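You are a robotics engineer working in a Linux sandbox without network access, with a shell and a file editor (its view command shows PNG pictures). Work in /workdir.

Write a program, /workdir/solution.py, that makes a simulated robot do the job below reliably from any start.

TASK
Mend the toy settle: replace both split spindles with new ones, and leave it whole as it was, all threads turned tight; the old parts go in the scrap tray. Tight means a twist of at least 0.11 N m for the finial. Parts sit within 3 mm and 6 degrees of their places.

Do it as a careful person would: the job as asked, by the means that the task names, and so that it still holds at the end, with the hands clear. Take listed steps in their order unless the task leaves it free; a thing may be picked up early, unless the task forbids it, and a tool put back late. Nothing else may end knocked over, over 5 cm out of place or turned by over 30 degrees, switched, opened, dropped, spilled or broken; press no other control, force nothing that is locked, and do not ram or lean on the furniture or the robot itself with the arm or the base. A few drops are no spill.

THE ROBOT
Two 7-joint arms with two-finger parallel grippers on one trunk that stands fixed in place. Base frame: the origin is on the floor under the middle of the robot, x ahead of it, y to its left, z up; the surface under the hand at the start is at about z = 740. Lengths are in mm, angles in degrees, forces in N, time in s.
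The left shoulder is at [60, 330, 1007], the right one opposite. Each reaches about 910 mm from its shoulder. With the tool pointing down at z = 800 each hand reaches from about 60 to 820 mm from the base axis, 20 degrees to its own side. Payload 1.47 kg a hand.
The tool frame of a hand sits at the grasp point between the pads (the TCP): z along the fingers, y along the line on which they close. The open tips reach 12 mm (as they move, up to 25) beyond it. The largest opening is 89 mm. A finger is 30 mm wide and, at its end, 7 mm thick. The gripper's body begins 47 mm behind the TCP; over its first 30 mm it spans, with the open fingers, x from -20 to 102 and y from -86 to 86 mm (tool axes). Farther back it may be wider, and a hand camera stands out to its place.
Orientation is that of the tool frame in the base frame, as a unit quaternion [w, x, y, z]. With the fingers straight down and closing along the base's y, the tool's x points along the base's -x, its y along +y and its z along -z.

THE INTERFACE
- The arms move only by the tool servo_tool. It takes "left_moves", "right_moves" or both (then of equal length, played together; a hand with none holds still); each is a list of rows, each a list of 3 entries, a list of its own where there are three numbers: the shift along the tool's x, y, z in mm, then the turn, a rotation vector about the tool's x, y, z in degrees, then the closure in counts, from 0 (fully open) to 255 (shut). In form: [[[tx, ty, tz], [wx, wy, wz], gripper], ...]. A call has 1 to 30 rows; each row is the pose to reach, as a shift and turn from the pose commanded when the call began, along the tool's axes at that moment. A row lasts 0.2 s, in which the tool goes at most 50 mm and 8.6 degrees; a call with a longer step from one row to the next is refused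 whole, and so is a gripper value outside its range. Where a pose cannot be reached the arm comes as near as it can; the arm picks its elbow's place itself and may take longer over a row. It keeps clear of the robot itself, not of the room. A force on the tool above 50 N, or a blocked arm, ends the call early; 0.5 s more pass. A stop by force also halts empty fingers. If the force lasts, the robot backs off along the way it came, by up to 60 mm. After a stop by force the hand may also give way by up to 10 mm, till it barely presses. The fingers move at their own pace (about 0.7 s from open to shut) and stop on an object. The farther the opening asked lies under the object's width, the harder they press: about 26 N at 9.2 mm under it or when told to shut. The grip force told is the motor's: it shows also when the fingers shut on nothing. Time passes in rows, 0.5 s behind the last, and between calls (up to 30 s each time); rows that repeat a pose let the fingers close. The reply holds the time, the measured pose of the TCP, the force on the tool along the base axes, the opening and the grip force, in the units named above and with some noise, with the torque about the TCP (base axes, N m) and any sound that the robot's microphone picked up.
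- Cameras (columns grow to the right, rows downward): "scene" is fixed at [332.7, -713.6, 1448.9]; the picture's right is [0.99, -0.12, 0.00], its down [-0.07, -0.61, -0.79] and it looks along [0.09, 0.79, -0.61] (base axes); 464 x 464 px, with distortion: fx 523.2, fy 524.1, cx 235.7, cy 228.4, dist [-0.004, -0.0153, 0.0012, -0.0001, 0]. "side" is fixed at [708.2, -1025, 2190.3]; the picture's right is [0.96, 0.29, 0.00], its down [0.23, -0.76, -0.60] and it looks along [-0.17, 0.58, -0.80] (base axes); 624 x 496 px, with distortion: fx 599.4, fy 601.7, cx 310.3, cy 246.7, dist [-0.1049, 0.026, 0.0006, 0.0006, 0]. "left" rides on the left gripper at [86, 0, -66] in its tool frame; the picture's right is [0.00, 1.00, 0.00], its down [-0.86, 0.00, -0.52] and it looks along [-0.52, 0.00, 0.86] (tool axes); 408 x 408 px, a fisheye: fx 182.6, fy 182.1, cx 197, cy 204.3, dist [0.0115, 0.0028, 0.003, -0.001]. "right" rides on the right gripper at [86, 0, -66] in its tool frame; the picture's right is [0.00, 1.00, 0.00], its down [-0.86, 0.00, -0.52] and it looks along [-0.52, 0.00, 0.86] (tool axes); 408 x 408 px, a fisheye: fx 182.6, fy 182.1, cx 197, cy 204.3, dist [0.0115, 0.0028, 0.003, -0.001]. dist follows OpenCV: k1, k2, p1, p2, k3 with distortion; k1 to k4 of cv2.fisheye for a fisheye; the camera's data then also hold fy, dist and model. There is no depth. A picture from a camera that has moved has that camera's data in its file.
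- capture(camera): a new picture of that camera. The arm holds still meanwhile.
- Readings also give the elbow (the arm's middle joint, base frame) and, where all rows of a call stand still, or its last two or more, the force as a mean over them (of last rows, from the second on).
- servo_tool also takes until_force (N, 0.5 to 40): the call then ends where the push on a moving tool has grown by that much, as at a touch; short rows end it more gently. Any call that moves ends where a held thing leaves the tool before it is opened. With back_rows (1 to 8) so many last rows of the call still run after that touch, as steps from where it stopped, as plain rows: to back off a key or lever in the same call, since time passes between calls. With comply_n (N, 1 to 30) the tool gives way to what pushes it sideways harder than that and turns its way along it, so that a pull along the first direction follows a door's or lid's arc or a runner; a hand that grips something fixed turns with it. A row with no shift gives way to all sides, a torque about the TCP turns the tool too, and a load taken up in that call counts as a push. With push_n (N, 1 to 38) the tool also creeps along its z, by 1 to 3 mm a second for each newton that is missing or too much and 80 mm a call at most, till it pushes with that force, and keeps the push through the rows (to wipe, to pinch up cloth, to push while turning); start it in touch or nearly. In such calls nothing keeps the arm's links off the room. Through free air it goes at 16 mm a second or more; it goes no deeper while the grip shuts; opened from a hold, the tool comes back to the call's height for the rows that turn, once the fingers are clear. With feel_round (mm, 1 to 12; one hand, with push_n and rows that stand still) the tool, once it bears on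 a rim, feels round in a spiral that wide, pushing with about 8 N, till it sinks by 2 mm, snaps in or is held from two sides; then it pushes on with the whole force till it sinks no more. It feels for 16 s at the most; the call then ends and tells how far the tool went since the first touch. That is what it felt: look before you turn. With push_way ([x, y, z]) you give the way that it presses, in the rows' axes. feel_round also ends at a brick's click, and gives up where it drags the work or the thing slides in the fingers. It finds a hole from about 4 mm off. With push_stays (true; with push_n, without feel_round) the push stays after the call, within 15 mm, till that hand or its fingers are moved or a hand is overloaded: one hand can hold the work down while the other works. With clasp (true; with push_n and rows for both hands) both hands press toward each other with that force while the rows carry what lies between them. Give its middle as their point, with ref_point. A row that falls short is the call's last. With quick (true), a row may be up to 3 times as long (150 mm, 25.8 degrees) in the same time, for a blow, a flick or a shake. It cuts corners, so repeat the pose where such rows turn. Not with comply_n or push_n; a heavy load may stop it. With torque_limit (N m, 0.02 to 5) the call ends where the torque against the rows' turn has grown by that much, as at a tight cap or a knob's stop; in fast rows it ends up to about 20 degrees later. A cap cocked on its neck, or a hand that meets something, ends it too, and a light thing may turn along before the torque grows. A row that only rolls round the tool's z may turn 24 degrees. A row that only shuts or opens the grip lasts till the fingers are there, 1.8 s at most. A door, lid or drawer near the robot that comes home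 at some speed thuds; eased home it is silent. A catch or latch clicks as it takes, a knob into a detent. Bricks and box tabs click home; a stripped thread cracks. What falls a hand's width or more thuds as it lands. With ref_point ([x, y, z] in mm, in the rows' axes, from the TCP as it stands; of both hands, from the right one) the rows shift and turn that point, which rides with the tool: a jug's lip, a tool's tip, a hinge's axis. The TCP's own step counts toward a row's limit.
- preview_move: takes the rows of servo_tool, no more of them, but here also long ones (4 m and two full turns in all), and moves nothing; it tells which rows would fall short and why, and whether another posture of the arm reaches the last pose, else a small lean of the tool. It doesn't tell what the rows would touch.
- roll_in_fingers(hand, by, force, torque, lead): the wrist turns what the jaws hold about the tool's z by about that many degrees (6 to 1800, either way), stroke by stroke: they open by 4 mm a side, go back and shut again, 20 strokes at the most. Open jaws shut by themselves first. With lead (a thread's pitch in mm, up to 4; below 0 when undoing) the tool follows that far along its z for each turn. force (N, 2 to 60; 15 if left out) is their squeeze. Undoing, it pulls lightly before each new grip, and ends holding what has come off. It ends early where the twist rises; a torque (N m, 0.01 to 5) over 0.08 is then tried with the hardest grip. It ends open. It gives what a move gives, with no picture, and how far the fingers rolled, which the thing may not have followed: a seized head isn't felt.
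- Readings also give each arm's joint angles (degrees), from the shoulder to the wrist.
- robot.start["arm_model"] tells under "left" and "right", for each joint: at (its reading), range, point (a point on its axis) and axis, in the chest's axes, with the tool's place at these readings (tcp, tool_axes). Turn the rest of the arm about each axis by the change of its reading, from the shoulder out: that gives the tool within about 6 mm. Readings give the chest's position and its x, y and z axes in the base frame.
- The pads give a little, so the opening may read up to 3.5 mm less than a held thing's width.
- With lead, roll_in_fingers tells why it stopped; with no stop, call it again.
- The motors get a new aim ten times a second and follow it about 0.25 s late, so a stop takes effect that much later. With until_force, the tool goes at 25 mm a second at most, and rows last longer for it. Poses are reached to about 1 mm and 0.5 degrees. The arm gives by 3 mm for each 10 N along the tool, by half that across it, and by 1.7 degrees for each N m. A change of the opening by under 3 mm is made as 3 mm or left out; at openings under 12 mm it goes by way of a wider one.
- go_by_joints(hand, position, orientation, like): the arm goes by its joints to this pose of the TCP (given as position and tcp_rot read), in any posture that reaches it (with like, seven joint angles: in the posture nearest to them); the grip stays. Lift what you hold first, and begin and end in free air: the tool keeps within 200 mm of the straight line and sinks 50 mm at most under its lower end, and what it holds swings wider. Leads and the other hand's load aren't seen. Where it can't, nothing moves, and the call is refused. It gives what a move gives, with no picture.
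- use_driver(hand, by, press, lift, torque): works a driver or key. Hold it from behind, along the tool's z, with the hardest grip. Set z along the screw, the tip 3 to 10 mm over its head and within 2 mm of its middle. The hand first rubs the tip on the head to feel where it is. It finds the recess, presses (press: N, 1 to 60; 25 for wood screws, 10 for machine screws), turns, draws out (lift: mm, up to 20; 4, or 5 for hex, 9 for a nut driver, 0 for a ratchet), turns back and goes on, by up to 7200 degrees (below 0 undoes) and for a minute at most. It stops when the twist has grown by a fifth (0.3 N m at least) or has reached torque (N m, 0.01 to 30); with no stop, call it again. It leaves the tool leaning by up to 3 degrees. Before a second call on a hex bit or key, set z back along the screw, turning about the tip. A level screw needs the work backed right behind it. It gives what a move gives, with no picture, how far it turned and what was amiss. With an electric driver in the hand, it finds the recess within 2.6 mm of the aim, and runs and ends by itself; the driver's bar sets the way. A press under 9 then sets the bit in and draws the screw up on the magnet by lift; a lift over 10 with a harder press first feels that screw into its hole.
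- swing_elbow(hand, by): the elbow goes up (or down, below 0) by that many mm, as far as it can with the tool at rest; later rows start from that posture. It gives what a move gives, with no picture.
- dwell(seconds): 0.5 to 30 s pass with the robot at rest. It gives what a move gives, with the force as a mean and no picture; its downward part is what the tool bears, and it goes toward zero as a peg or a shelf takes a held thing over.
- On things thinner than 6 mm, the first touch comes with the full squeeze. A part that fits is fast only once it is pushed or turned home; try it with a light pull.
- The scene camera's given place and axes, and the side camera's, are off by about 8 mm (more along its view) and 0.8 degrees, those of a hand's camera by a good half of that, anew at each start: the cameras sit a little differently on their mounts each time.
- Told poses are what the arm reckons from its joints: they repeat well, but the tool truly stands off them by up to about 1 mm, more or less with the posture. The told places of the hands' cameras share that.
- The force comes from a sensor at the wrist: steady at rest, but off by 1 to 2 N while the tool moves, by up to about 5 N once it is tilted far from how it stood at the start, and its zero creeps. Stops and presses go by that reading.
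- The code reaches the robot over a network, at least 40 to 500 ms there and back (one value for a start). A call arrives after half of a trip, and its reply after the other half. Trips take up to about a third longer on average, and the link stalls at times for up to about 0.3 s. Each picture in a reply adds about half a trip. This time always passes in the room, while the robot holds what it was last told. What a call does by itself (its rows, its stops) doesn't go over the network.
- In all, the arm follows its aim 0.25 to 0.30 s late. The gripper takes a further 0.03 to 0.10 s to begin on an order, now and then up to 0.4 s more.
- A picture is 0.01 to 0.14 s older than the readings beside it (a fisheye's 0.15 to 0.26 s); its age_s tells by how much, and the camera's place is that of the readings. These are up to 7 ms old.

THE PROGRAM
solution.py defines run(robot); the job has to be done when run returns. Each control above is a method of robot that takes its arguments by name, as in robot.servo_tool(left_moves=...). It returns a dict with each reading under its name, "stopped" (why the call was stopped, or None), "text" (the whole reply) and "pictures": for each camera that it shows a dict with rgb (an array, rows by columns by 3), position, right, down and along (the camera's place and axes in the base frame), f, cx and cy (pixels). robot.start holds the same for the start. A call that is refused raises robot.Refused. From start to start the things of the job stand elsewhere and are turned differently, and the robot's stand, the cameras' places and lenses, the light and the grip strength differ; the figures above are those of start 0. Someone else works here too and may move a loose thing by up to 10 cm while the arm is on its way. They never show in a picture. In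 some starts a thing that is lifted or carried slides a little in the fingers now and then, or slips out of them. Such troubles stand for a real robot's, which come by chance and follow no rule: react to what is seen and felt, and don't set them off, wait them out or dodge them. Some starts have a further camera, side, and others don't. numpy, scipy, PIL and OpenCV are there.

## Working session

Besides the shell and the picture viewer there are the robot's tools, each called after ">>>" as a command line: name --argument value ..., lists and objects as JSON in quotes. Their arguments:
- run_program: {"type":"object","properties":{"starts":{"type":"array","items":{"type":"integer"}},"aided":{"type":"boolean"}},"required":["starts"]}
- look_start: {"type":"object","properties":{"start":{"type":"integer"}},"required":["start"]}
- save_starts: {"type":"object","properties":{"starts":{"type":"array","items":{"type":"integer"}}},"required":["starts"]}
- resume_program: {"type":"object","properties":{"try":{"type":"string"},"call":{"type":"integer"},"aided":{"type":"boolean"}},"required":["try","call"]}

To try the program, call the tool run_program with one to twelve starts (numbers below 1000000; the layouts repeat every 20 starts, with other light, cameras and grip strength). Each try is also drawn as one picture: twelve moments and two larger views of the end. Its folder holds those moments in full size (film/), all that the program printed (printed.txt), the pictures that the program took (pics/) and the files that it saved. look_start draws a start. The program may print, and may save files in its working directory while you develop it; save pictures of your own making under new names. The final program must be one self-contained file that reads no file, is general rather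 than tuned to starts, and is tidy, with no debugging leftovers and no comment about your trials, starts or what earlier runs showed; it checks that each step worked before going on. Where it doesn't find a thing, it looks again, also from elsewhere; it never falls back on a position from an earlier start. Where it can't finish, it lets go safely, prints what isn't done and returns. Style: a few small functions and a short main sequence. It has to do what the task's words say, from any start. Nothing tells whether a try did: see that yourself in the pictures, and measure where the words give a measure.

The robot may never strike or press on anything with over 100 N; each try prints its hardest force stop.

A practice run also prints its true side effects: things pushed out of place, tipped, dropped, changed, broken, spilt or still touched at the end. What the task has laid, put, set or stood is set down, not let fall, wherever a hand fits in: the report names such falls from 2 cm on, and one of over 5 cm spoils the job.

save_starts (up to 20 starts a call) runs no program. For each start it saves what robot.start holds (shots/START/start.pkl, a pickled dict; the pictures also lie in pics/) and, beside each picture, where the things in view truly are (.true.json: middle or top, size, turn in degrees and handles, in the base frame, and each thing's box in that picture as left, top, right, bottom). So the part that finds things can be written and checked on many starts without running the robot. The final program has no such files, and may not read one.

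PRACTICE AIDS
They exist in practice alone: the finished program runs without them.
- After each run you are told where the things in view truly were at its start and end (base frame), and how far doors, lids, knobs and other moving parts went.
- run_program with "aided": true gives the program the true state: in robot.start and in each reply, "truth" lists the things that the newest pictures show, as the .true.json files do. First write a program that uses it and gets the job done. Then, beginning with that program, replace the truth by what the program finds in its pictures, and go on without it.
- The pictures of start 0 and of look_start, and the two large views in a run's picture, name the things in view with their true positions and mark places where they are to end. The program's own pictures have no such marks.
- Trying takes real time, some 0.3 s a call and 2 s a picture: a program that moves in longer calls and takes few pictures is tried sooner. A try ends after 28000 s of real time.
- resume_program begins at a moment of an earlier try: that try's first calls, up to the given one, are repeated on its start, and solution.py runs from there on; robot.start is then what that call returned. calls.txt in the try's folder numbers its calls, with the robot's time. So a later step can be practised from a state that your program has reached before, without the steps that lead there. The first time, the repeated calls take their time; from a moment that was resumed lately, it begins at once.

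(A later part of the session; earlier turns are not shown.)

>>> run_program --starts '[144,147,148,151,156,157,158,159,161,166,173,174]'

```text
start 144: the program ran to its end; ended at 303 s after 176 calls; force stops 8, the hardest at 58 N; side effects: ws rail is still touched; ws finial0 is still touched; picture: runs/035_start144/film.png
truly, at the start (base frame, mm): toy settle seat middle [460.0, 40.0, 841.0], turned -90.0 degrees; cream spindle middle [496.0, 112.0, 867.0], turned -90.0 degrees; cream spindle middle [560.0, 299.0, 805.0], turned -81.0 degrees; cream spindle middle [496.0, 40.0, 867.0], turned -90.0 degrees; cream spindle middle [496.0, 4.0, 867.0], turned -90.0 degrees; cream spindle middle [568.0, 250.0, 805.0], turned -81.0 degrees; crest rail middle [496.0, 40.0, 928.0], turned -90.0 degrees; finial middle [496.0, 148.0, 950.0], turned -90.0 degrees; finial middle [496.0, -68.0, 950.0], turned -90.0 degrees; split spindle middle [496.0, 76.0, 867.0], turned -90.0 degrees; split spindle middle [496.0, -32.0, 867.0], turned -90.0 degrees; scrap top [614.0, -244.0, 745.0], turned -97.0 degrees; stubby wax brush middle [365.0, -300.0, 783.0], turned -90.0 degrees; brown wax pot middle [405.0, -360.0, 766.0], turned -90.0 degrees; wax pot lid middle [320.0, -360.0, 746.0], turned -90.0 degrees
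truly, at the end (base frame, mm): toy settle seat middle [342.0, 105.0, 895.0], turned 90.0 degrees; cream spindle middle [308.0, 80.0, 968.0], turned 88.0 degrees; cream spindle middle [560.0, 299.0, 805.0], turned -81.0 degrees; cream spindle middle [308.0, 126.0, 913.0], turned 101.0 degrees; cream spindle middle [308.0, 149.0, 885.0], turned 90.0 degrees; cream spindle middle [568.0, 250.0, 805.0], turned -81.0 degrees; crest rail middle [311.0, 174.0, 953.0], turned 90.0 degrees; finial middle [313.0, 125.0, 1052.0], turned -73.0 degrees; finial middle [785.0, -358.0, 753.0], turned 114.0 degrees; split spindle middle [308.0, 104.0, 940.0], turned 112.0 degrees; split spindle middle [308.0, 173.0, 857.0], turned 100.0 degrees; scrap top [614.0, -245.0, 745.0], turned -96.0 degrees; stubby wax brush middle [365.0, -300.0, 783.0], turned -90.0 degrees; brown wax pot middle [405.0, -360.0, 766.0], turned -90.0 degrees; white wax pot middle [405.0, -440.0, 766.0], turned -90.0 degrees; yellow wax pot middle [405.0, -520.0, 766.0], turned -90.0 degrees
Setback: the left hand was stopped: stopped in row 3 (left hand): the force on the tool changed by as much as was asked; the commanded pose now lies on the row's line, as far along as the tool got.
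Setback: the left hand was stopped on its way: stopped in row 5 (left hand): the force on the tool passed its limit at 50 N (the readings are from after the stop); the commanded pose is now the measured one.
Setback: the left hand was stopped on its way: stopped in row 6 (left hand): the force on the tool passed its limit at 50 N (the readings are from after the stop); the commanded pose is now the measured one.
Setback: the left hand was stopped on its way: stopped in row 3 (left hand): the force on the tool passed its limit at 58 N (the readings are from after the stop); the commanded pose is now the measured one.
Setback: the left hand was stopped on its way: stopped in row 2 (left hand): the force on the tool passed its limit at 53 N (the readings are from after the stop); the commanded pose is now the measured one.
Setback: the left hand was stopped on its way: stopped in row 3 (left hand): the force on the tool passed its limit at 52 N (the readings are from after the stop); the commanded pose is now the measured one.
Setback: the left hand was stopped on its way: stopped in row 3 (left hand): the force on the tool passed its limit at 53 N (the readings are from after the stop); the commanded pose is now the measured one.
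Setback: the left hand was stopped on its way: stopped in row 3 (left hand): the force on the tool passed its limit at 53 N (the readings are from after the stop); the commanded pose is now the measured one.
Stopped: the left hand was stopped on its way: stopped in row 3 (left hand): the force on the tool passed its limit at 53 N (the readings are from after the stop); the commanded pose is now the measured one. Not done: taking the settle apart, putting the split spindles in the tray, fitting the new spindles, putting the rail and the finials back, tightening the finials.
The hands may not be clear: the left hand was stopped on its way: stopped in row 8 (left hand): the force on the tool passed its limit at 57 N (the readings are from after the stop); the commanded pose is now the measured one.

start 147: the program ran to its end; ended at 1140 s after 664 calls; force stops 0; side effects: none; picture: runs/035_start147/film.png
truly, at the start (base frame, mm): toy settle seat middle [460.0, 40.0, 841.0], turned -90.0 degrees; cream spindle middle [496.0, 112.0, 867.0], turned -90.0 degrees; cream spindle middle [540.0, 295.0, 805.0], turned -90.0 degrees; cream spindle middle [496.0, 40.0, 867.0], turned -90.0 degrees; cream spindle middle [496.0, 4.0, 867.0], turned -90.0 degrees; cream spindle middle [540.0, 245.0, 805.0], turned -90.0 degrees; crest rail middle [496.0, 40.0, 928.0], turned -90.0 degrees; finial middle [496.0, 148.0, 950.0], turned -90.0 degrees; finial middle [496.0, -68.0, 950.0], turned -90.0 degrees; split spindle middle [496.0, 76.0, 867.0], turned -90.0 degrees; split spindle middle [496.0, -32.0, 867.0], turned -90.0 degrees; scrap top [558.0, -253.0, 745.0], turned -97.0 degrees; spindle block middle [540.0, 270.0, 753.0], turned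 -90.0 degrees; stubby wax brush middle [365.0, -300.0, 783.0], turned -90.0 degrees
truly, at the end (base frame, mm): toy settle seat middle [461.0, 40.0, 841.0], turned -89.0 degrees; cream spindle middle [496.0, 113.0, 867.0], turned -89.0 degrees; cream spindle middle [498.0, -32.0, 867.0], turned -89.0 degrees; cream spindle middle [497.0, 41.0, 867.0], turned -89.0 degrees; cream spindle middle [497.0, 5.0, 867.0], turned -89.0 degrees; cream spindle middle [497.0, 76.0, 867.0], turned -89.0 degrees; crest rail middle [320.0, -62.0, 752.0], turned -89.0 degrees; finial middle [427.0, 132.0, 844.0], turned 101.0 degrees; finial middle [428.0, -51.0, 844.0], turned 129.0 degrees; split spindle middle [556.0, -235.0, 753.0], turned -96.0 degrees; split spindle middle [552.0, -270.0, 753.0], turned -97.0 degrees; scrap top [558.0, -253.0, 745.0], turned -97.0 degrees; stubby wax brush middle [365.0, -300.0, 783.0], turned -90.0 degrees; brown wax pot middle [405.0, -360.0, 766.0], turned -90.0 degrees; spindle block middle [540.0, 270.0, 753.0], turned -90.0 degrees; white wax pot middle [405.0, -440.0, 766.0], turned -90.0 degrees
Setback: the rail slipped out of the left hand.
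Setback: no hand can get at the rail.
Setback: the rail has moved.
Setback: the left hand was stopped: stopped in row 18 (left hand): the force on the tool changed by as much as was asked; the commanded pose now lies on the row's line, as far along as the tool got.
Setback: the rail has moved.
Setback: the rail has moved.
Setback: the rail has moved.
Setback: the rail has moved.
Setback: the rail has moved.
Setback: the rail has moved.
Stopped: the rail has moved. Not done: putting the rail and the finials back, tightening the finials.

start 148: the program ran to its end; ended at 886 s after 481 calls; force stops 0; side effects: none; picture: runs/035_start148/film.png
truly, at the start (base frame, mm): toy settle seat middle [510.0, 40.0, 841.0], turned -90.0 degrees; cream spindle middle [546.0, 112.0, 867.0], turned -90.0 degrees; cream spindle middle [590.0, 295.0, 805.0], turned -90.0 degrees; cream spindle middle [546.0, 40.0, 867.0], turned -90.0 degrees; cream spindle middle [546.0, 4.0, 867.0], turned -90.0 degrees; cream spindle middle [590.0, 245.0, 805.0], turned -90.0 degrees; crest rail middle [546.0, 40.0, 928.0], turned -90.0 degrees; finial middle [546.0, 148.0, 950.0], turned -90.0 degrees; finial middle [546.0, -68.0, 950.0], turned -90.0 degrees; split spindle middle [546.0, 76.0, 867.0], turned -90.0 degrees; split spindle middle [546.0, -32.0, 867.0], turned -90.0 degrees; scrap top [674.0, -229.0, 745.0], turned -103.0 degrees; stubby wax brush middle [415.0, -300.0, 783.0], turned -90.0 degrees; spindle block middle [590.0, 270.0, 753.0], turned -90.0 degrees
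truly, at the end (base frame, mm): toy settle seat middle [514.0, 40.0, 841.0], turned -93.0 degrees; cream spindle middle [554.0, 110.0, 867.0], turned -92.0 degrees; cream spindle middle [547.0, -33.0, 867.0], turned -93.0 degrees; cream spindle middle [550.0, 38.0, 867.0], turned -93.0 degrees; cream spindle middle [549.0, 3.0, 867.0], turned -93.0 degrees; cream spindle middle [552.0, 74.0, 867.0], turned -89.0 degrees; crest rail middle [550.0, 38.0, 928.0], turned -93.0 degrees; finial middle [556.0, 146.0, 950.0], turned 24.0 degrees; finial middle [545.0, -70.0, 950.0], turned 19.0 degrees; split spindle middle [673.0, -217.0, 753.0], turned -104.0 degrees; split spindle middle [667.0, -246.0, 753.0], turned -103.0 degrees; scrap top [674.0, -229.0, 745.0], turned -103.0 degrees; stubby wax brush middle [415.0, -300.0, 783.0], turned -90.0 degrees; brown wax pot middle [455.0, -360.0, 766.0], turned -90.0 degrees; spindle block middle [590.0, 270.0, 753.0], turned -90.0 degrees; white wax pot middle [455.0, -440.0, 766.0], turned -90.0 degrees
The settle is mended.

start 151: the program ran to its end; ended at 983 s after 524 calls; force stops 0; side effects: none; picture: runs/035_start151/film.png
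truly, at the start (base frame, mm): toy settle seat middle [410.0, 140.0, 841.0], turned -90.0 degrees; cream spindle middle [446.0, 212.0, 867.0], turned -90.0 degrees; cream spindle middle [502.0, 401.0, 805.0], turned -96.0 degrees; cream spindle middle [446.0, 140.0, 867.0], turned -90.0 degrees; cream spindle middle [446.0, 104.0, 867.0], turned -90.0 degrees; cream spindle middle [497.0, 351.0, 805.0], turned -96.0 degrees; crest rail middle [446.0, 140.0, 928.0], turned -90.0 degrees; finial middle [446.0, 248.0, 950.0], turned -90.0 degrees; finial middle [446.0, 32.0, 950.0], turned -90.0 degrees; split spindle middle [446.0, 176.0, 867.0], turned -90.0 degrees; split spindle middle [446.0, 68.0, 867.0], turned -90.0 degrees; scrap top [565.0, -113.0, 745.0], turned -89.0 degrees; spindle block middle [500.0, 376.0, 753.0], turned -96.0 degrees; stubby wax brush middle [315.0, -200.0, 783.0], turned -90.0 degrees; brown wax pot middle [355.0, -260.0, 766.0], turned -90.0 degrees
truly, at the end (base frame, mm): toy settle seat middle [412.0, 139.0, 841.0], turned -91.0 degrees; cream spindle middle [450.0, 210.0, 867.0], turned -91.0 degrees; cream spindle middle [447.0, 66.0, 867.0], turned -91.0 degrees; cream spindle middle [448.0, 138.0, 867.0], turned -91.0 degrees; cream spindle middle [447.0, 102.0, 867.0], turned -91.0 degrees; cream spindle middle [449.0, 174.0, 867.0], turned -92.0 degrees; crest rail middle [448.0, 138.0, 928.0], turned -91.0 degrees; finial middle [451.0, 246.0, 950.0], turned 28.0 degrees; finial middle [446.0, 30.0, 950.0], turned 22.0 degrees; split spindle middle [560.0, -98.0, 753.0], turned -90.0 degrees; split spindle middle [560.0, -130.0, 753.0], turned -90.0 degrees; scrap top [565.0, -113.0, 745.0], turned -89.0 degrees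; stubby wax brush middle [315.0, -200.0, 783.0], turned -90.0 degrees; brown wax pot middle [355.0, -260.0, 766.0], turned -90.0 degrees; spindle block middle [500.0, 376.0, 753.0], turned -96.0 degrees; white wax pot middle [355.0, -340.0, 766.0], turned -90.0 degrees
The settle is mended.

start 156: the program ran to its end; ended at 856 s after 492 calls; force stops 0; side effects: none; picture: runs/035_start156/film.png
truly, at the start (base frame, mm): toy settle seat middle [410.0, 40.0, 841.0], turned -90.0 degrees; cream spindle middle [446.0, 112.0, 867.0], turned -90.0 degrees; cream spindle middle [523.0, 293.0, 805.0], turned -89.0 degrees; cream spindle middle [446.0, 40.0, 867.0], turned -90.0 degrees; cream spindle middle [446.0, 4.0, 867.0], turned -90.0 degrees; cream spindle middle [523.0, 243.0, 805.0], turned -89.0 degrees; crest rail middle [446.0, 40.0, 928.0], turned -90.0 degrees; finial middle [446.0, 148.0, 950.0], turned -90.0 degrees; finial middle [446.0, -68.0, 950.0], turned -90.0 degrees; split spindle middle [446.0, 76.0, 867.0], turned -90.0 degrees; split spindle middle [446.0, -32.0, 867.0], turned -90.0 degrees; scrap top [549.0, -211.0, 745.0], turned -78.0 degrees; stubby wax brush middle [315.0, -300.0, 783.0], turned -90.0 degrees; scrap tray middle [549.0, -211.0, 755.0], turned -78.0 degrees; brown wax pot middle [355.0, -360.0, 766.0], turned -90.0 degrees
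truly, at the end (base frame, mm): toy settle seat middle [410.0, 40.0, 841.0], turned -91.0 degrees; cream spindle middle [446.0, 112.0, 867.0], turned -91.0 degrees; cream spindle middle [445.0, -32.0, 867.0], turned -91.0 degrees; cream spindle middle [446.0, 40.0, 867.0], turned -91.0 degrees; cream spindle middle [445.0, 4.0, 867.0], turned -91.0 degrees; cream spindle middle [446.0, 76.0, 867.0], turned -91.0 degrees; crest rail middle [445.0, 40.0, 928.0], turned -91.0 degrees; finial middle [447.0, 148.0, 950.0], turned 24.0 degrees; finial middle [444.0, -68.0, 950.0], turned 24.0 degrees; split spindle middle [543.0, -195.0, 753.0], turned -78.0 degrees; split spindle middle [548.0, -227.0, 753.0], turned -78.0 degrees; scrap top [549.0, -211.0, 745.0], turned -78.0 degrees; stubby wax brush middle [315.0, -300.0, 783.0], turned -90.0 degrees; brown wax pot middle [355.0, -360.0, 766.0], turned -90.0 degrees; white wax pot middle [355.0, -440.0, 766.0], turned -90.0 degrees; spindle block middle [523.0, 268.0, 753.0], turned -89.0 degrees
The settle is mended.

start 157: the program ran to its end; ended at 951 s after 501 calls; force stops 0; side effects: none; picture: runs/035_start157/film.png
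truly, at the start (base frame, mm): toy settle seat middle [460.0, 140.0, 841.0], turned -90.0 degrees; cream spindle middle [496.0, 212.0, 867.0], turned -90.0 degrees; cream spindle middle [540.0, 395.0, 805.0], turned -90.0 degrees; cream spindle middle [496.0, 140.0, 867.0], turned -90.0 degrees; cream spindle middle [496.0, 104.0, 867.0], turned -90.0 degrees; cream spindle middle [540.0, 345.0, 805.0], turned -90.0 degrees; crest rail middle [496.0, 140.0, 928.0], turned -90.0 degrees; finial middle [496.0, 248.0, 950.0], turned -90.0 degrees; finial middle [496.0, 32.0, 950.0], turned -90.0 degrees; split spindle middle [496.0, 176.0, 867.0], turned -90.0 degrees; split spindle middle [496.0, 68.0, 867.0], turned -90.0 degrees; scrap top [606.0, -134.0, 745.0], turned -55.0 degrees; stubby wax brush middle [365.0, -200.0, 783.0], turned -90.0 degrees
truly, at the end (base frame, mm): toy settle seat middle [460.0, 139.0, 841.0], turned -91.0 degrees; cream spindle middle [497.0, 210.0, 867.0], turned -91.0 degrees; cream spindle middle [495.0, 67.0, 867.0], turned -91.0 degrees; cream spindle middle [496.0, 138.0, 867.0], turned -91.0 degrees; cream spindle middle [495.0, 103.0, 867.0], turned -91.0 degrees; cream spindle middle [497.0, 174.0, 867.0], turned -91.0 degrees; crest rail middle [495.0, 138.0, 928.0], turned -91.0 degrees; finial middle [497.0, 247.0, 950.0], turned 32.0 degrees; finial middle [495.0, 31.0, 950.0], turned 25.0 degrees; split spindle middle [593.0, -122.0, 753.0], turned -54.0 degrees; split spindle middle [611.0, -147.0, 752.0], turned -55.0 degrees; scrap top [606.0, -134.0, 745.0], turned -55.0 degrees; stubby wax brush middle [365.0, -200.0, 783.0], turned -90.0 degrees; brown wax pot middle [405.0, -260.0, 766.0], turned -90.0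 degrees; spindle block middle [540.0, 370.0, 753.0], turned -90.0 degrees; white wax pot middle [405.0, -340.0, 766.0], turned -90.0 degrees
The settle is mended.

start 158: the program ran to its end; ended at 1106 s after 595 calls; force stops 0; side effects: ws spindle4 is still touched; picture: runs/035_start158/film.png
truly, at the start (base frame, mm): toy settle seat middle [410.0, 90.0, 841.0], turned -90.0 degrees; cream spindle middle [446.0, 162.0, 867.0], turned -90.0 degrees; cream spindle middle [513.0, 346.0, 805.0], turned -91.0 degrees; cream spindle middle [446.0, 90.0, 867.0], turned -90.0 degrees; cream spindle middle [446.0, 54.0, 867.0], turned -90.0 degrees; cream spindle middle [512.0, 296.0, 805.0], turned -91.0 degrees; crest rail middle [446.0, 90.0, 928.0], turned -90.0 degrees; finial middle [446.0, 198.0, 950.0], turned -90.0 degrees; finial middle [446.0, -18.0, 950.0], turned -90.0 degrees; split spindle middle [446.0, 126.0, 867.0], turned -90.0 degrees; split spindle middle [446.0, 18.0, 867.0], turned -90.0 degrees; scrap top [498.0, -167.0, 745.0], turned -94.0 degrees
truly, at the end (base frame, mm): toy settle seat middle [411.0, 89.0, 841.0], turned -90.0 degrees; cream spindle middle [447.0, 161.0, 867.0], turned -90.0 degrees; cream spindle middle [447.0, 17.0, 867.0], turned -90.0 degrees; cream spindle middle [447.0, 89.0, 867.0], turned -92.0 degrees; cream spindle middle [447.0, 53.0, 867.0], turned -90.0 degrees; cream spindle middle [249.0, 86.0, 1069.0], turned -18.0 degrees; crest rail middle [267.0, -9.0, 760.0], turned -90.0 degrees; finial middle [379.0, 181.0, 844.0], turned 103.0 degrees; finial middle [380.0, -3.0, 844.0], turned 127.0 degrees; split spindle middle [495.0, -151.0, 753.0], turned -94.0 degrees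; split spindle middle [492.0, -187.0, 753.0], turned -95.0 degrees; scrap top [498.0, -167.0, 745.0], turned -94.0 degrees; spindle block middle [513.0, 321.0, 753.0], turned -91.0 degrees; wooden clothes peg middle [575.0, 408.0, 748.0], turned -88.0 degrees; wooden clothes peg middle [575.0, 455.0, 748.0], turned -93.0 degrees; folded teal t-shirt middle [361.0, 535.0, 771.0], turned -89.0 degrees
Setback: the new spindle slipped out of the left hand.
Setback: the new spindle slipped out of the right hand.
Setback: the left hand was stopped: stopped in row 30 (left hand): the force on the tool changed by as much as was asked; the commanded pose now lies on the row's line, as far along as the tool got.
Setback: the left hand was stopped: stopped in row 8 (left hand): the force on the tool changed by as much as was asked; the commanded pose now lies on the row's line, as far along as the tool got.
Setback: the left hand was stopped on its way: stopped in row 3 (left hand): the held thing left the tool; the commanded pose is now the measured one.
Setback: row 15 steps farther than a row can; nothing moved.
Setback: row 15 steps farther than a row can; nothing moved.
Setback: row 15 steps farther than a row can; nothing moved.
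Stopped: row 15 steps farther than a row can; nothing moved. Not done: fitting the new spindles, putting the rail and the finials back, tightening the finials.
The hands may not be clear: row 15 steps farther than a row can; nothing moved.

start 159: the program ran to its end; ended at 852 s after 493 calls; force stops 0; side effects: none; picture: runs/035_start159/film.png
truly, at the start (base frame, mm): toy settle seat middle [410.0, 40.0, 841.0], turned -90.0 degrees; cream spindle middle [446.0, 112.0, 867.0], turned -90.0 degrees; cream spindle middle [515.0, 293.0, 805.0], turned -83.0 degrees; cream spindle middle [446.0, 40.0, 867.0], turned -90.0 degrees; cream spindle middle [446.0, 4.0, 867.0], turned -90.0 degrees; cream spindle middle [522.0, 243.0, 805.0], turned -83.0 degrees; crest rail middle [446.0, 40.0, 928.0], turned -90.0 degrees; finial middle [446.0, 148.0, 950.0], turned -90.0 degrees; finial middle [446.0, -68.0, 950.0], turned -90.0 degrees; split spindle middle [446.0, 76.0, 867.0], turned -90.0 degrees; split spindle middle [446.0, -32.0, 867.0], turned -90.0 degrees; scrap top [495.0, -228.0, 745.0], turned -84.0 degrees; stubby wax brush middle [315.0, -300.0, 783.0], turned -90.0 degrees; scrap tray middle [495.0, -228.0, 755.0], turned -84.0 degrees
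truly, at the end (base frame, mm): toy settle seat middle [411.0, 41.0, 841.0], turned -90.0 degrees; cream spindle middle [448.0, 112.0, 867.0], turned -90.0 degrees; cream spindle middle [448.0, -31.0, 867.0], turned -90.0 degrees; cream spindle middle [447.0, 41.0, 867.0], turned -90.0 degrees; cream spindle middle [447.0, 5.0, 867.0], turned -90.0 degrees; cream spindle middle [448.0, 76.0, 867.0], turned -90.0 degrees; crest rail middle [447.0, 40.0, 928.0], turned -90.0 degrees; finial middle [447.0, 149.0, 950.0], turned 7.0 degrees; finial middle [447.0, -67.0, 950.0], turned 21.0 degrees; split spindle middle [491.0, -213.0, 753.0], turned -85.0 degrees; split spindle middle [493.0, -244.0, 753.0], turned -84.0 degrees; scrap top [495.0, -228.0, 745.0], turned -84.0 degrees; stubby wax brush middle [315.0, -300.0, 783.0], turned -90.0 degrees; brown wax pot middle [355.0, -360.0, 766.0], turned -90.0 degrees; white wax pot middle [355.0, -440.0, 766.0], turned -90.0 degrees; spindle block middle [518.0, 268.0, 753.0], turned -83.0 degrees
The settle is mended.

start 161: the program ran to its end; ended at 914 s after 533 calls; force stops 0; side effects: none; picture: runs/035_start161/film.png
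truly, at the start (base frame, mm): toy settle seat middle [410.0, 40.0, 841.0], turned -90.0 degrees; cream spindle middle [446.0, 112.0, 867.0], turned -90.0 degrees; cream spindle middle [511.0, 286.0, 805.0], turned -84.0 degrees; cream spindle middle [446.0, 40.0, 867.0], turned -90.0 degrees; cream spindle middle [446.0, 4.0, 867.0], turned -90.0 degrees; cream spindle middle [516.0, 236.0, 805.0], turned -84.0 degrees; crest rail middle [446.0, 40.0, 928.0], turned -90.0 degrees; finial middle [446.0, 148.0, 950.0], turned -90.0 degrees; finial middle [446.0, -68.0, 950.0], turned -90.0 degrees; split spindle middle [446.0, 76.0, 867.0], turned -90.0 degrees; split spindle middle [446.0, -32.0, 867.0], turned -90.0 degrees; scrap top [517.0, -249.0, 745.0], turned -101.0 degrees
truly, at the end (base frame, mm): toy settle seat middle [411.0, 39.0, 841.0], turned -91.0 degrees; cream spindle middle [448.0, 111.0, 867.0], turned -91.0 degrees; cream spindle middle [447.0, -33.0, 867.0], turned -91.0 degrees; cream spindle middle [447.0, 39.0, 867.0], turned -91.0 degrees; cream spindle middle [447.0, 3.0, 867.0], turned -91.0 degrees; cream spindle middle [448.0, 75.0, 867.0], turned -91.0 degrees; crest rail middle [447.0, 39.0, 928.0], turned -91.0 degrees; finial middle [449.0, 147.0, 950.0], turned 25.0 degrees; finial middle [446.0, -69.0, 950.0], turned 23.0 degrees; split spindle middle [516.0, -235.0, 753.0], turned -102.0 degrees; split spindle middle [511.0, -265.0, 753.0], turned -102.0 degrees; scrap top [517.0, -249.0, 745.0], turned -101.0 degrees; stubby wax brush middle [315.0, -300.0, 783.0], turned -90.0 degrees; brown wax pot middle [355.0, -360.0, 766.0], turned -90.0 degrees; white wax pot middle [355.0, -440.0, 766.0], turned -90.0 degrees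; spindle block middle [513.0, 261.0, 753.0], turned -84.0 degrees
The settle is mended.

start 166: the program ran to its end; ended at 1062 s after 482 calls; force stops 0; side effects: none; picture: runs/035_start166/film.png
truly, at the start (base frame, mm): toy settle seat middle [410.0, 90.0, 841.0], turned -90.0 degrees; cream spindle middle [446.0, 162.0, 867.0], turned -90.0 degrees; cream spindle middle [497.0, 344.0, 805.0], turned -88.0 degrees; cream spindle middle [446.0, 90.0, 867.0], turned -90.0 degrees; cream spindle middle [446.0, 54.0, 867.0], turned -90.0 degrees; cream spindle middle [498.0, 294.0, 805.0], turned -88.0 degrees; crest rail middle [446.0, 90.0, 928.0], turned -90.0 degrees; finial middle [446.0, 198.0, 950.0], turned -90.0 degrees; finial middle [446.0, -18.0, 950.0], turned -90.0 degrees; split spindle middle [446.0, 126.0, 867.0], turned -90.0 degrees; split spindle middle [446.0, 18.0, 867.0], turned -90.0 degrees; scrap top [532.0, -157.0, 745.0], turned -77.0 degrees; spindle block middle [498.0, 319.0, 753.0], turned -88.0 degrees; stubby wax brush middle [315.0, -250.0, 783.0], turned -90.0 degrees; scrap tray middle [532.0, -157.0, 755.0], turned -77.0 degrees; folded teal t-shirt middle [361.0, 535.0, 771.0], turned -89.0 degrees
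truly, at the end (base frame, mm): toy settle seat middle [412.0, 89.0, 841.0], turned -89.0 degrees; cream spindle middle [447.0, 161.0, 867.0], turned -89.0 degrees; cream spindle middle [449.0, 17.0, 867.0], turned -90.0 degrees; cream spindle middle [448.0, 89.0, 867.0], turned -89.0 degrees; cream spindle middle [448.0, 54.0, 867.0], turned -89.0 degrees; cream spindle middle [448.0, 125.0, 867.0], turned -90.0 degrees; crest rail middle [448.0, 89.0, 928.0], turned -89.0 degrees; finial middle [447.0, 197.0, 950.0], turned 19.0 degrees; finial middle [449.0, -19.0, 950.0], turned 18.0 degrees; split spindle middle [524.0, -141.0, 753.0], turned -77.0 degrees; split spindle middle [531.0, -172.0, 753.0], turned -77.0 degrees; scrap top [532.0, -157.0, 745.0], turned -77.0 degrees; stubby wax brush middle [315.0, -250.0, 783.0], turned -90.0 degrees; brown wax pot middle [355.0, -310.0, 766.0], turned -90.0 degrees; spindle block middle [498.0, 319.0, 753.0], turned -88.0 degrees; white wax pot middle [355.0, -390.0, 766.0], turned -90.0 degrees
The settle is mended.

start 173: the program ran to its end; ended at 1246 s after 627 calls; force stops 0; side effects: none; picture: runs/035_start173/film.png
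truly, at the start (base frame, mm): toy settle seat middle [410.0, 140.0, 841.0], turned -90.0 degrees; cream spindle middle [446.0, 212.0, 867.0], turned -90.0 degrees; cream spindle middle [530.0, 383.0, 805.0], turned -85.0 degrees; cream spindle middle [446.0, 140.0, 867.0], turned -90.0 degrees; cream spindle middle [446.0, 104.0, 867.0], turned -90.0 degrees; cream spindle middle [535.0, 334.0, 805.0], turned -85.0 degrees; crest rail middle [446.0, 140.0, 928.0], turned -90.0 degrees; finial middle [446.0, 248.0, 950.0], turned -90.0 degrees; finial middle [446.0, 32.0, 950.0], turned -90.0 degrees; split spindle middle [446.0, 176.0, 867.0], turned -90.0 degrees; split spindle middle [446.0, 68.0, 867.0], turned -90.0 degrees; scrap top [563.0, -140.0, 745.0], turned -101.0 degrees; stubby wax brush middle [315.0, -200.0, 783.0], turned -90.0 degrees
truly, at the end (base frame, mm): toy settle seat middle [413.0, 138.0, 841.0], turned -89.0 degrees; cream spindle middle [448.0, 210.0, 867.0], turned -89.0 degrees; cream spindle middle [449.0, 67.0, 867.0], turned -89.0 degrees; cream spindle middle [449.0, 138.0, 867.0], turned -89.0 degrees; cream spindle middle [449.0, 103.0, 867.0], turned -89.0 degrees; cream spindle middle [448.0, 174.0, 867.0], turned -89.0 degrees; crest rail middle [448.0, 138.0, 928.0], turned -89.0 degrees; finial middle [447.0, 246.0, 950.0], turned 25.0 degrees; finial middle [450.0, 30.0, 950.0], turned 24.0 degrees; split spindle middle [561.0, -123.0, 753.0], turned -101.0 degrees; split spindle middle [555.0, -161.0, 752.0], turned -102.0 degrees; scrap top [563.0, -140.0, 745.0], turned -101.0 degrees; stubby wax brush middle [315.0, -200.0, 783.0], turned -90.0 degrees; brown wax pot middle [355.0, -260.0, 766.0], turned -90.0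 degrees; white wax pot middle [355.0, -340.0, 766.0], turned -90.0 degrees; spindle block middle [532.0, 359.0, 753.0], turned -85.0 degrees
Setback: the rail slipped out of the left hand.
The settle is mended.

start 174: the program ran to its end; ended at 856 s after 485 calls; force stops 0; side effects: none; picture: runs/035_start174/film.png
truly, at the start (base frame, mm): toy settle seat middle [410.0, 40.0, 841.0], turned -90.0 degrees; cream spindle middle [446.0, 112.0, 867.0], turned -90.0 degrees; cream spindle middle [523.0, 272.0, 805.0], turned -86.0 degrees; cream spindle middle [446.0, 40.0, 867.0], turned -90.0 degrees; cream spindle middle [446.0, 4.0, 867.0], turned -90.0 degrees; cream spindle middle [526.0, 222.0, 805.0], turned -86.0 degrees; crest rail middle [446.0, 40.0, 928.0], turned -90.0 degrees; finial middle [446.0, 148.0, 950.0], turned -90.0 degrees; finial middle [446.0, -68.0, 950.0], turned -90.0 degrees; split spindle middle [446.0, 76.0, 867.0], turned -90.0 degrees; split spindle middle [446.0, -32.0, 867.0], turned -90.0 degrees; scrap top [516.0, -246.0, 745.0], turned -113.0 degrees; stubby wax brush middle [315.0, -300.0, 783.0], turned -90.0 degrees
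truly, at the end (base frame, mm): toy settle seat middle [411.0, 39.0, 841.0], turned -91.0 degrees; cream spindle middle [448.0, 111.0, 867.0], turned -90.0 degrees; cream spindle middle [446.0, -33.0, 867.0], turned -90.0 degrees; cream spindle middle [447.0, 39.0, 867.0], turned -90.0 degrees; cream spindle middle [447.0, 3.0, 867.0], turned -90.0 degrees; cream spindle middle [447.0, 75.0, 867.0], turned -91.0 degrees; crest rail middle [447.0, 39.0, 928.0], turned -90.0 degrees; finial middle [448.0, 147.0, 950.0], turned 24.0 degrees; finial middle [446.0, -69.0, 950.0], turned 17.0 degrees; split spindle middle [519.0, -232.0, 753.0], turned -113.0 degrees; split spindle middle [507.0, -262.0, 753.0], turned -113.0 degrees; scrap top [516.0, -246.0, 745.0], turned -113.0 degrees; stubby wax brush middle [315.0, -300.0, 783.0], turned -90.0 degrees; brown wax pot middle [355.0, -360.0, 766.0], turned -90.0 degrees; white wax pot middle [355.0, -440.0, 766.0], turned -90.0 degrees; spindle block middle [524.0, 247.0, 753.0], turned -86.0 degrees
The settle is mended.
```

View /workdir/runs/035_start144/film.png

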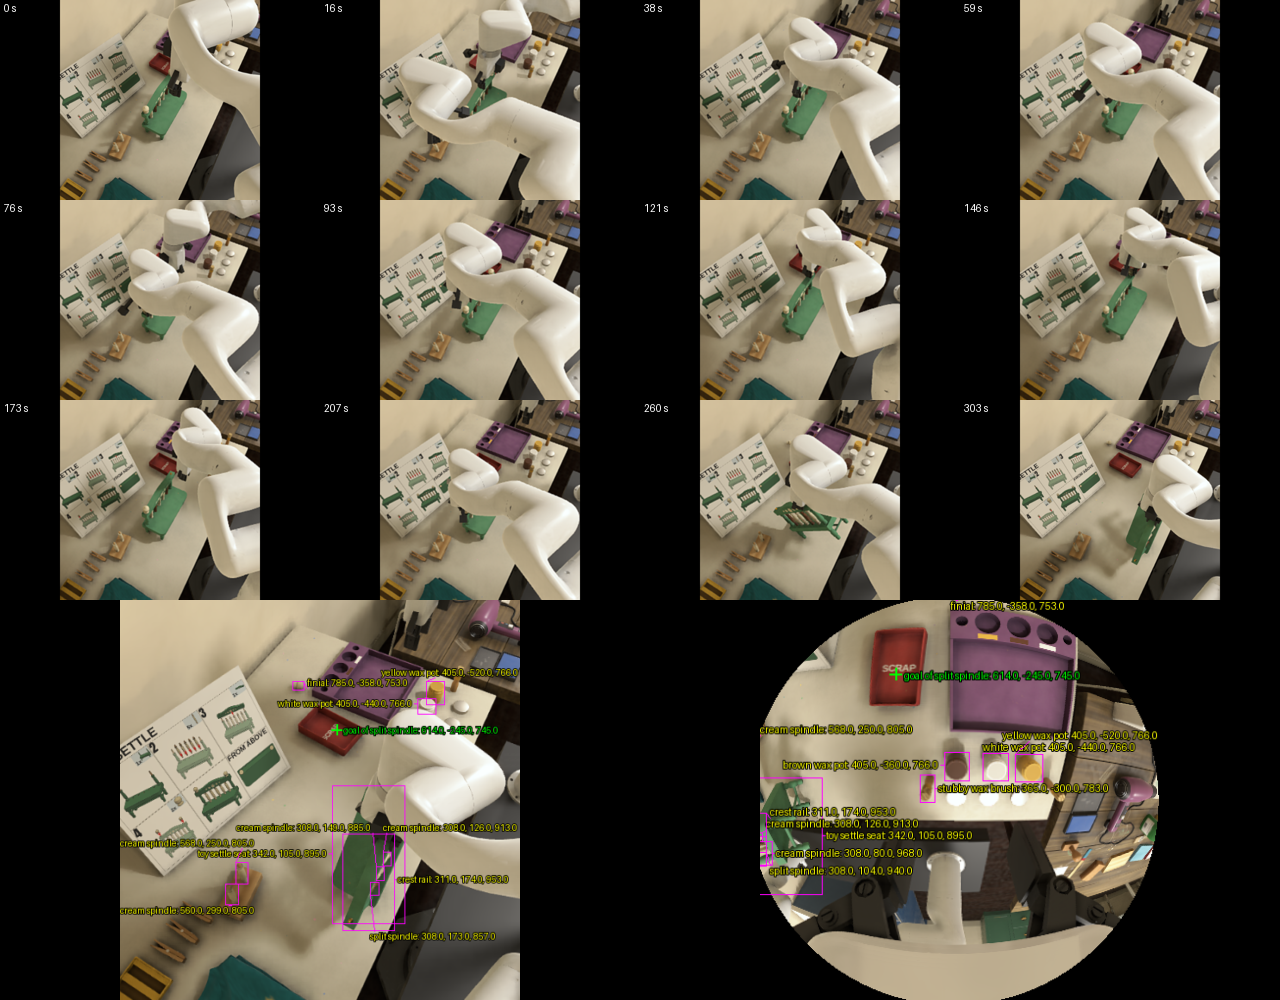

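```bash
cd /workdir && sed -n 1,275p dev/motion.py
```

```text
"""Mends the toy settle: finials and rail off, split spindles to the tray, new ones in, rail and finials back on.

Things are found by laying their silhouettes on the hand cameras' pictures; holes and studs are then felt for.
Lengths are in mm, angles in degrees, forces in N and twists in N m. A pose is (place, axes) in the base frame.
"""
import itertools

import cv2
import numpy as np
from scipy.ndimage import gaussian_filter1d
from scipy.optimize import least_squares
from scipy.spatial.transform import Rotation

DOWN = np.diag([-1.0, 1.0, -1.0])
UP = np.array([0.0, 0.0, 1.0])
NO = (0, 0, 0)  # no shift, or no turn
SHUT = 255
CARRY = 1055.0  # a height at which the hands pass over everything


class Trouble(Exception):
    """A step did not work out; astray is the part that has to be looked for, if any."""

    def __init__(self, message, astray=None):
        super().__init__(message)
        self.astray = astray


# ---------------------------------------------------------------- poses

def vec(*a):
    return np.array(a, float)


def first(items):
    return items[0]


def unit(a):
    return a / (np.linalg.norm(a, axis=-1, keepdims=True) + 1e-12)


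def turn(rotvec):
    """Rotation matrix of a rotation vector in degrees."""
    return Rotation.from_rotvec(np.radians(rotvec)).as_matrix()


def turn_of(matrix):
    return np.degrees(Rotation.from_matrix(matrix).as_rotvec())


def heading(matrix):
    return np.degrees(np.arctan2(matrix[1, 0], matrix[0, 0]))


def wrap(angle, period=360.0):
    return (angle + period / 2) % period - period / 2


def compose(outer, inner):
    return outer[0] + outer[1] @ inner[0], outer[1] @ inner[1]


def inverse(pose):
    return -pose[1].T @ pose[0], pose[1].T


def told_frame(picture):
    axes = np.array([picture["right"], picture["down"], picture["along"]], float).T
    return vec(*picture["position"]), Rotation.from_matrix(axes).as_matrix()


def attitude(yaw, pitch=0.0):
    """Fingers down; at yaw 0 the camera is on the robot's side; pitch leans the fingers away from it."""
    return turn([0, 0, yaw]) @ turn([0, -pitch, 0]) @ DOWN


def lean_and_yaw(matrix):
    axis = np.cross(-UP, matrix[:, 2])
    size = np.linalg.norm(axis)
    lean = axis / (size + 1e-12) * np.degrees(np.arctan2(size, -matrix[2, 2]))
    return lean, heading(turn(-lean) @ matrix @ DOWN)


# ---------------------------------------------------------------- the arms

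def closure_for(width):
    return int(np.clip(round((88.9 - width) / 0.3486), 0, SHUT))


class Hand:
    """One arm: its readings, its commanded pose and its moves in the base frame."""

    def __init__(self, robot, side):
        self.robot, self.side = robot, side
        self.sign = 1 if side == "left" else -1
        self.model, self.chest = robot.start["arm_model"][side], vec(*robot.start["chest position"])
        self.shoulder = self.chest + self.model["point"][0]
        self.reply = robot.start
        self.aim = self.pose()
        self.closure, self.load, self.width, self.held = 0, None, 0.0, None
        self.mount = np.zeros(6)
        self.camera = compose(inverse(self.aim), told_frame(robot.start["pictures"][side]))

    def read(self, name):
        return self.reply[f"{self.side}_{name}"]

    def pose(self):
        w, x, y, z = self.read("tcp_rot")
        return vec(*self.read("position")), Rotation.from_quat([x, y, z, w]).as_matrix()

    def yaw(self):
        """The tool's yaw, counted through the wrist's whole range."""
        j = self.read("joint angles")
        rough = j[6] + 180 - j[0] - j[2] * np.cos(np.radians(j[1])) + j[4] * np.cos(np.radians(j[5]))
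        return self.sign * rough + wrap(lean_and_yaw(self.aim[1])[1] - self.sign * rough)

    def bearing(self, point):
        return np.degrees(np.arctan2(point[1] - self.shoulder[1], point[0] - self.shoulder[0]))

    def pose_at(self, angles):
        model, pose = self.model, (self.chest, np.eye(3))
        for point, axis, change in zip(model["point"], model["axis"], angles - vec(*model["at"])):
            spin = turn(vec(*axis) * change)
            pose = compose(pose, (point - spin @ point, spin))
        return compose(pose, (model["tcp"], np.transpose(model["tool_axes"])))

    def posture(self, place, axes):
        """The joint angles for a pose with the elbow up, or None if it is out of reach."""
        def miss(angles):
            now, now_axes = self.pose_at(angles)
            return np.r_[now - place, 5 * turn_of(now_axes.T @ axes), 0.01 * angles[2]]

        shoulder = -self.sign * self.bearing(place)
        wrist = wrap(self.sign * lean_and_yaw(axes)[1] - 180 + shoulder)
        low, high = np.transpose(self.model["range"]) + vec(5, -5)[:, None]
        guess = np.clip((shoulder, 0, 0, 100, 0, 80, wrist), low + 1, high - 1)
        found = least_squares(miss, guess, bounds=(low, high), max_nfev=40)
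        return found.x if found.cost < 0.5 else None

    def servo(self, rows, **options):
        """Plays rows of (shift, turn[, closure]); returns why it stopped, or None."""
        rows = [[[float(v) for v in r[0]], [float(v) for v in r[1]], int(r[2] if len(r) > 2 else self.closure)]
                for r in rows]
        self.reply = self.robot.servo_tool(**{f"{self.side}_moves": rows}, **options)
        self.closure = rows[-1][2]
        place, axes = self.aim
        place, axes = place + axes @ rows[-1][0], axes @ turn(rows[-1][1])
        now, now_axes = self.pose()
        miss = turn_of(axes.T @ now_axes)
        if self.reply["stopped"] or "push_n" in options or np.linalg.norm(now - place) > 3 or np.linalg.norm(miss) > 2:
            self.aim = now, now_axes
        else:
            self.aim = (place + now) / 2, axes @ turn(miss / 2)
        self.check_load()
        return self.reply["stopped"]

    def hold(self, part, pose):
        """Notes that the fingers have this part, which is at this pose now."""
        self.load, self.width, self.held = part, self.read("gripper_width"), compose(inverse(self.pose()), pose)

    def check_load(self):
        if self.load and self.read("gripper_width") < 0.65 * self.width:
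            part, self.load = self.load, None
            raise Trouble(f"the {part.name} slipped out of the {self.side} hand", part)

    def roll(self, angle):
        count = min(int(np.ceil(abs(angle) / (12 if self.load else 23.5))), 30)
        return self.servo([(NO, (0, 0, angle * i / count)) for i in range(1, count + 1)])

    def rows_to(self, place, axes, step):
        start, start_axes = self.aim
        shift, change = start_axes.T @ (place - start), turn_of(start_axes.T @ axes)
        count = int(np.ceil(max(np.linalg.norm(shift) / step, np.linalg.norm(change) / 8, 1)))
        shares = np.linspace(0, 1, min(count, 30) + 1)[1:]
        if self.load and step > 10:
            shares = (1 - np.cos(np.linspace(0, np.pi, min(3 * count, 30) + 1)[1:])) / 2
        return [(shift * share, change * share) for share in shares]

    def go(self, place, axes=None, step=45, within=3.0):
        """Goes straight to a pose, rolling the way that the wrist's range allows, and checks the arrival."""
        place = vec(*place)
        axes = self.aim[1] if axes is None else axes
        bearing = self.bearing(place)
        spin = bearing + self.sign * (self.sign * (lean_and_yaw(axes)[1] - bearing) % 360) - self.yaw()
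        stopped = None
        if abs(spin) > 25 and self.aim[1][2, 2] < -0.2:
            stopped = self.roll(-spin)
            self.raise_elbow()
        for _ in range(4):
            stopped = stopped or self.servo(self.rows_to(place, axes, step))
            if stopped:
                raise Trouble(f"the {self.side} hand was stopped on its way: {stopped}")
            now, now_axes = self.pose()
            miss, skew = np.linalg.norm(now - place), np.linalg.norm(turn_of(now_axes.T @ axes))
            if miss < within and skew < within * 0.7:
                return
        raise Trouble(f"the {self.side} hand did not reach {np.round(place)}")

    def shift(self, by, **options):
        self.go(self.aim[0] + by, **options)

    def rise(self, level=CARRY):
        """Goes straight up; a leaning tool comes upright where the arm would fall short otherwise."""
        place = vec(*self.aim[0][:2], level)
        if level > self.aim[0][2] + 5 and self.servo(self.rows_to(place, self.aim[1], 30)):
            raise Trouble(f"the {self.side} hand was stopped on its way up: {self.reply['stopped']}")
        if self.height() < level - 20:
            self.go(place, attitude(self.yaw()), within=40)

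    def travel(self, place, axes=None):
        """Goes up, across and down; an empty hand crosses high and by its joints, which sets its posture right."""
        place, axes = vec(*place), self.aim[1] if axes is None else axes
        far = np.linalg.norm((place - self.aim[0])[:2]) > 40 or np.linalg.norm(turn_of(axes.T @ self.aim[1])) > 25
        by_joints = far and not self.load
        level = max(CARRY if by_joints else min(self.aim[0][2], CARRY), place[2])
        self.rise(level)
        if not (by_joints and self.unfold(vec(*place[:2], level), axes)) and level > place[2] + 5:
            self.go((*place[:2], level), axes, within=20)
        self.go(place, axes)
        self.raise_elbow()

    def unfold(self, place, axes):
        """Goes to a pose by the joints; False if it can't."""
        like = self.posture(place, axes)
        if like is None:
            return False
        x, y, z, w = Rotation.from_matrix(axes).as_quat().tolist()
        try:
            self.reply = self.robot.go_by_joints(hand=self.side, position=place.tolist(), orientation=[w, x, y, z],
                                                 like=like.tolist())
        except self.robot.Refused:
            return False
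        self.aim = self.pose()
        return not self.reply["stopped"]

    def holding(self, place, axes):
        """The tool's pose that puts the held part at this pose."""
        return compose((place, axes), inverse(self.held))

    def raise_elbow(self):
        """Keeps the elbow from straying out to the side, where the room may end."""
        wrist = self.aim[0] - 250 * self.aim[1][:, 2]
        if abs(unit(np.cross(UP, wrist - self.shoulder)) @ (self.read("elbow") - self.shoulder)) > 80:
            self.reply = self.robot.swing_elbow(hand=self.side, by=150)

    def ease(self, place, axes=None):
        """Goes slowly to a pose where nothing should be in the way."""
        axes = self.aim[1] if axes is None else axes
        if self.servo(self.rows_to(place, axes, 5), until_force=5):
            raise Trouble(f"the {self.side} hand was stopped: {self.reply['stopped']}")
        if np.linalg.norm(self.pose()[0] - place) > 1.3:
            self.go(place, axes)

    def touch(self, by, force=3.0, step=2.0):
        """Moves by this much at most; True if it met something."""
        return bool(self.servo(self.rows_to(self.aim[0] + by, self.aim[1], step), until_force=force))

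    def press(self, force):
        self.servo([(NO, NO)] * 4, push_n=force)

    def height(self):
        return self.read("position")[2]

    def rest(self):
        """Stands still for a moment; returns the upward force on the tool."""
        self.reply = self.robot.dwell(seconds=0.5)
        self.check_load()
        return self.read("ft_force")[2]

    def look(self):
        self.rest()
        return View(self, self.robot.capture(camera=self.side)["pictures"][self.side])

    def open(self, width):
```

```bash
cd /workdir && sed -n 1046,1090p solution.py; cat dev/mk.sh; ls dev; ls runs/035_start144/pics | grep png | tr '\n' ' '; sed -n 130,176p runs/035_start144/calls.txt | tr '\n' ';'
```

```text
        return pose

    def take_finial(self, spot):
        hand, settle = self.left, self.settle
        hand.open(FINIAL.opening)
        hover(hand, settle, (*spot, 265), max(0, self.yaw_from(hand, *spot, 20)))
        hand.ease(settle.at(*spot, 160))
        self.parked.discard(spot)
        pose = self.standing_finial(spot)
        if settle.local(pose[0])[0] > TOO_FAR_BACK + 2:
            raise Trouble("the finial stands too near the back", FINIAL)
        hand.ease(pose[0] + HOLD * UP)
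        grip(hand, FINIAL, pose)
        hand.shift(20 * UP)

    def put_on_finial(self, y):
        hand, settle = self.left, self.settle
        if not hand.load:
            self.take_finial(FINIAL_SPOTS[y])
        hover(hand, settle, (BACK, y, 262), self.yaw_from(hand, BACK, y, 39 + STROKE))
        free = hand.rest()
        feel_in(hand, settle.at(BACK, y, STUD_TOP + HOLD), 4.5 * hand.aim[1][:, 1], 2.2)
        turned = 0.0
        for count in range(12):
            before = hand.yaw()
            stopped = screw(hand, STROKE, torque_limit=0.08)
            stroke = before - hand.yaw()
            turned += stroke
            if stopped and turned > THREAD:
                hand.open(40)
                return hand.go((*hand.aim[0][:2], 1010))
            if count == 0 and not on_thread(hand, free):
                raise Trouble("the finial does not take the thread")
            swing(hand, -stroke)
        raise Trouble("the finial does not run down its thread")

    # ------------------------------------------------------------ the rail

    def take_off_rail(self):
        hand, settle = self.left, self.settle
        if settle.shape is SETTLE:
            hand.open(45)
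            hover(hand, settle, (BACK, 0, 270), 90)
            hand.ease(settle.at(BACK, 0, RAIL_FOOT + 34), attitude(settle.yaw() + 90))
            settle.pose = settle.confirm(hand.look())
#!/bin/sh
cd /workdir/dev; cat motion.py vision.py task.py debug.py wrap.py $1 > ../solution.py; python3 -c "import ast;ast.parse(open('../solution.py').read())"
bench.py
c1.py
cam.py
cf.py
debug.py
e1.py
e2.py
e3.py
e4.py
e5.py
e6.py
e7.py
e8.py
e9.py
ed.py
ed1.py
ed2.py
ed3.py
ed4.py
elb.py
f.py
final_a.py
g1.py
held.py
ho.py
inject.py
kin.py
lg.py
lib0.py
lib1.py
lost.py
m1.py
m2.py
m3.py
m4.py
m5.py
m6.py
m7.py
m8.py
mk.sh
mont.py
motion.py
motion_v2.py
motion_v3.py
motion_v4.py
motion_v4pre.py
motion_v5.py
motion_v6.py
mv.py
n1.py
n2.py
o1.py
p1.py
r1.py
rc.py
rc2.py
s1.py
s2.py
s3.py
sl3.py
slips.py
slips2.py
st.py
st1.py
state.py
t1.py
t10.py
t11.py
t12.py
t13.py
t14.py
t15.py
t16.py
t2.py
t20.py
t21.py
t22.py
t23.py
t3.py
t4.py
t5.py
t6.py
t7.py
t8.py
t9.py
task.py
task_v1.py
task_v2.py
task_v3.py
task_v4.py
task_v5.py
task_v6.py
tq.py
tr.py
tw.py
vision.py
vision_v2.py
vision_v3.py
vision_v4.py
vision_v4pre.py
vision_v5.py
vision_v6.py
vt.py
wrap.py
x.py
x1.py
x2.py
x3.py
x4.py
x5.py
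x6.py
x7.py
x8.py
000_left.png 000_right.png 000_scene.png 000_side.png 002_left.png 009_right.png 014_right.png 019_right.png 023_right.png 030_right.png 034_left.png 039_left.png 044_left.png 048_left.png 055_left.png 062_left.png 066_left.png 072_right.png 076_right.png 096_left.png 100_left.png 134_left.png 142_left.png 148_left.png 152_left.png 130 213.4 s servo_tool;131 216.8 s servo_tool;132 220.4 s servo_tool;133 223.8 s servo_tool;134 227.3 s servo_tool;135 230.8 s servo_tool;136 234.4 s servo_tool;137 237.8 s servo_tool;138 241.3 s servo_tool;139 242.1 s servo_tool;140 243.2 s dwell;141 244.4 s servo_tool;142 246.8 s servo_tool;143 252.4 s servo_tool;144 254.3 s servo_tool;145 255.8 s servo_tool;146 257.0 s servo_tool;147 258.2 s servo_tool;148 260.0 s servo_tool;149 261.2 s servo_tool;150 262.4 s servo_tool;151 264.4 s servo_tool;152 265.6 s servo_tool;153 266.8 s servo_tool;154 268.6 s servo_tool;155 269.8 s servo_tool;156 271.6 s servo_tool;157 272.8 s servo_tool;158 273.7 s servo_tool;159 275.5 s servo_tool;160 276.7 s servo_tool;161 278.6 s servo_tool;162 280.0 s servo_tool;163 281.8 s servo_tool;164 283.0 s servo_tool;165 284.8 s servo_tool;166 286.1 s servo_tool;167 288.0 s servo_tool;168 289.2 s servo_tool;169 291.0 s servo_tool;170 292.4 s servo_tool;171 294.2 s servo_tool;172 295.3 s servo_tool;173 296.1 s servo_tool;174 298.5 s servo_tool;175 300.9 s servo_tool;176 303.0 s servo_tool;
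```

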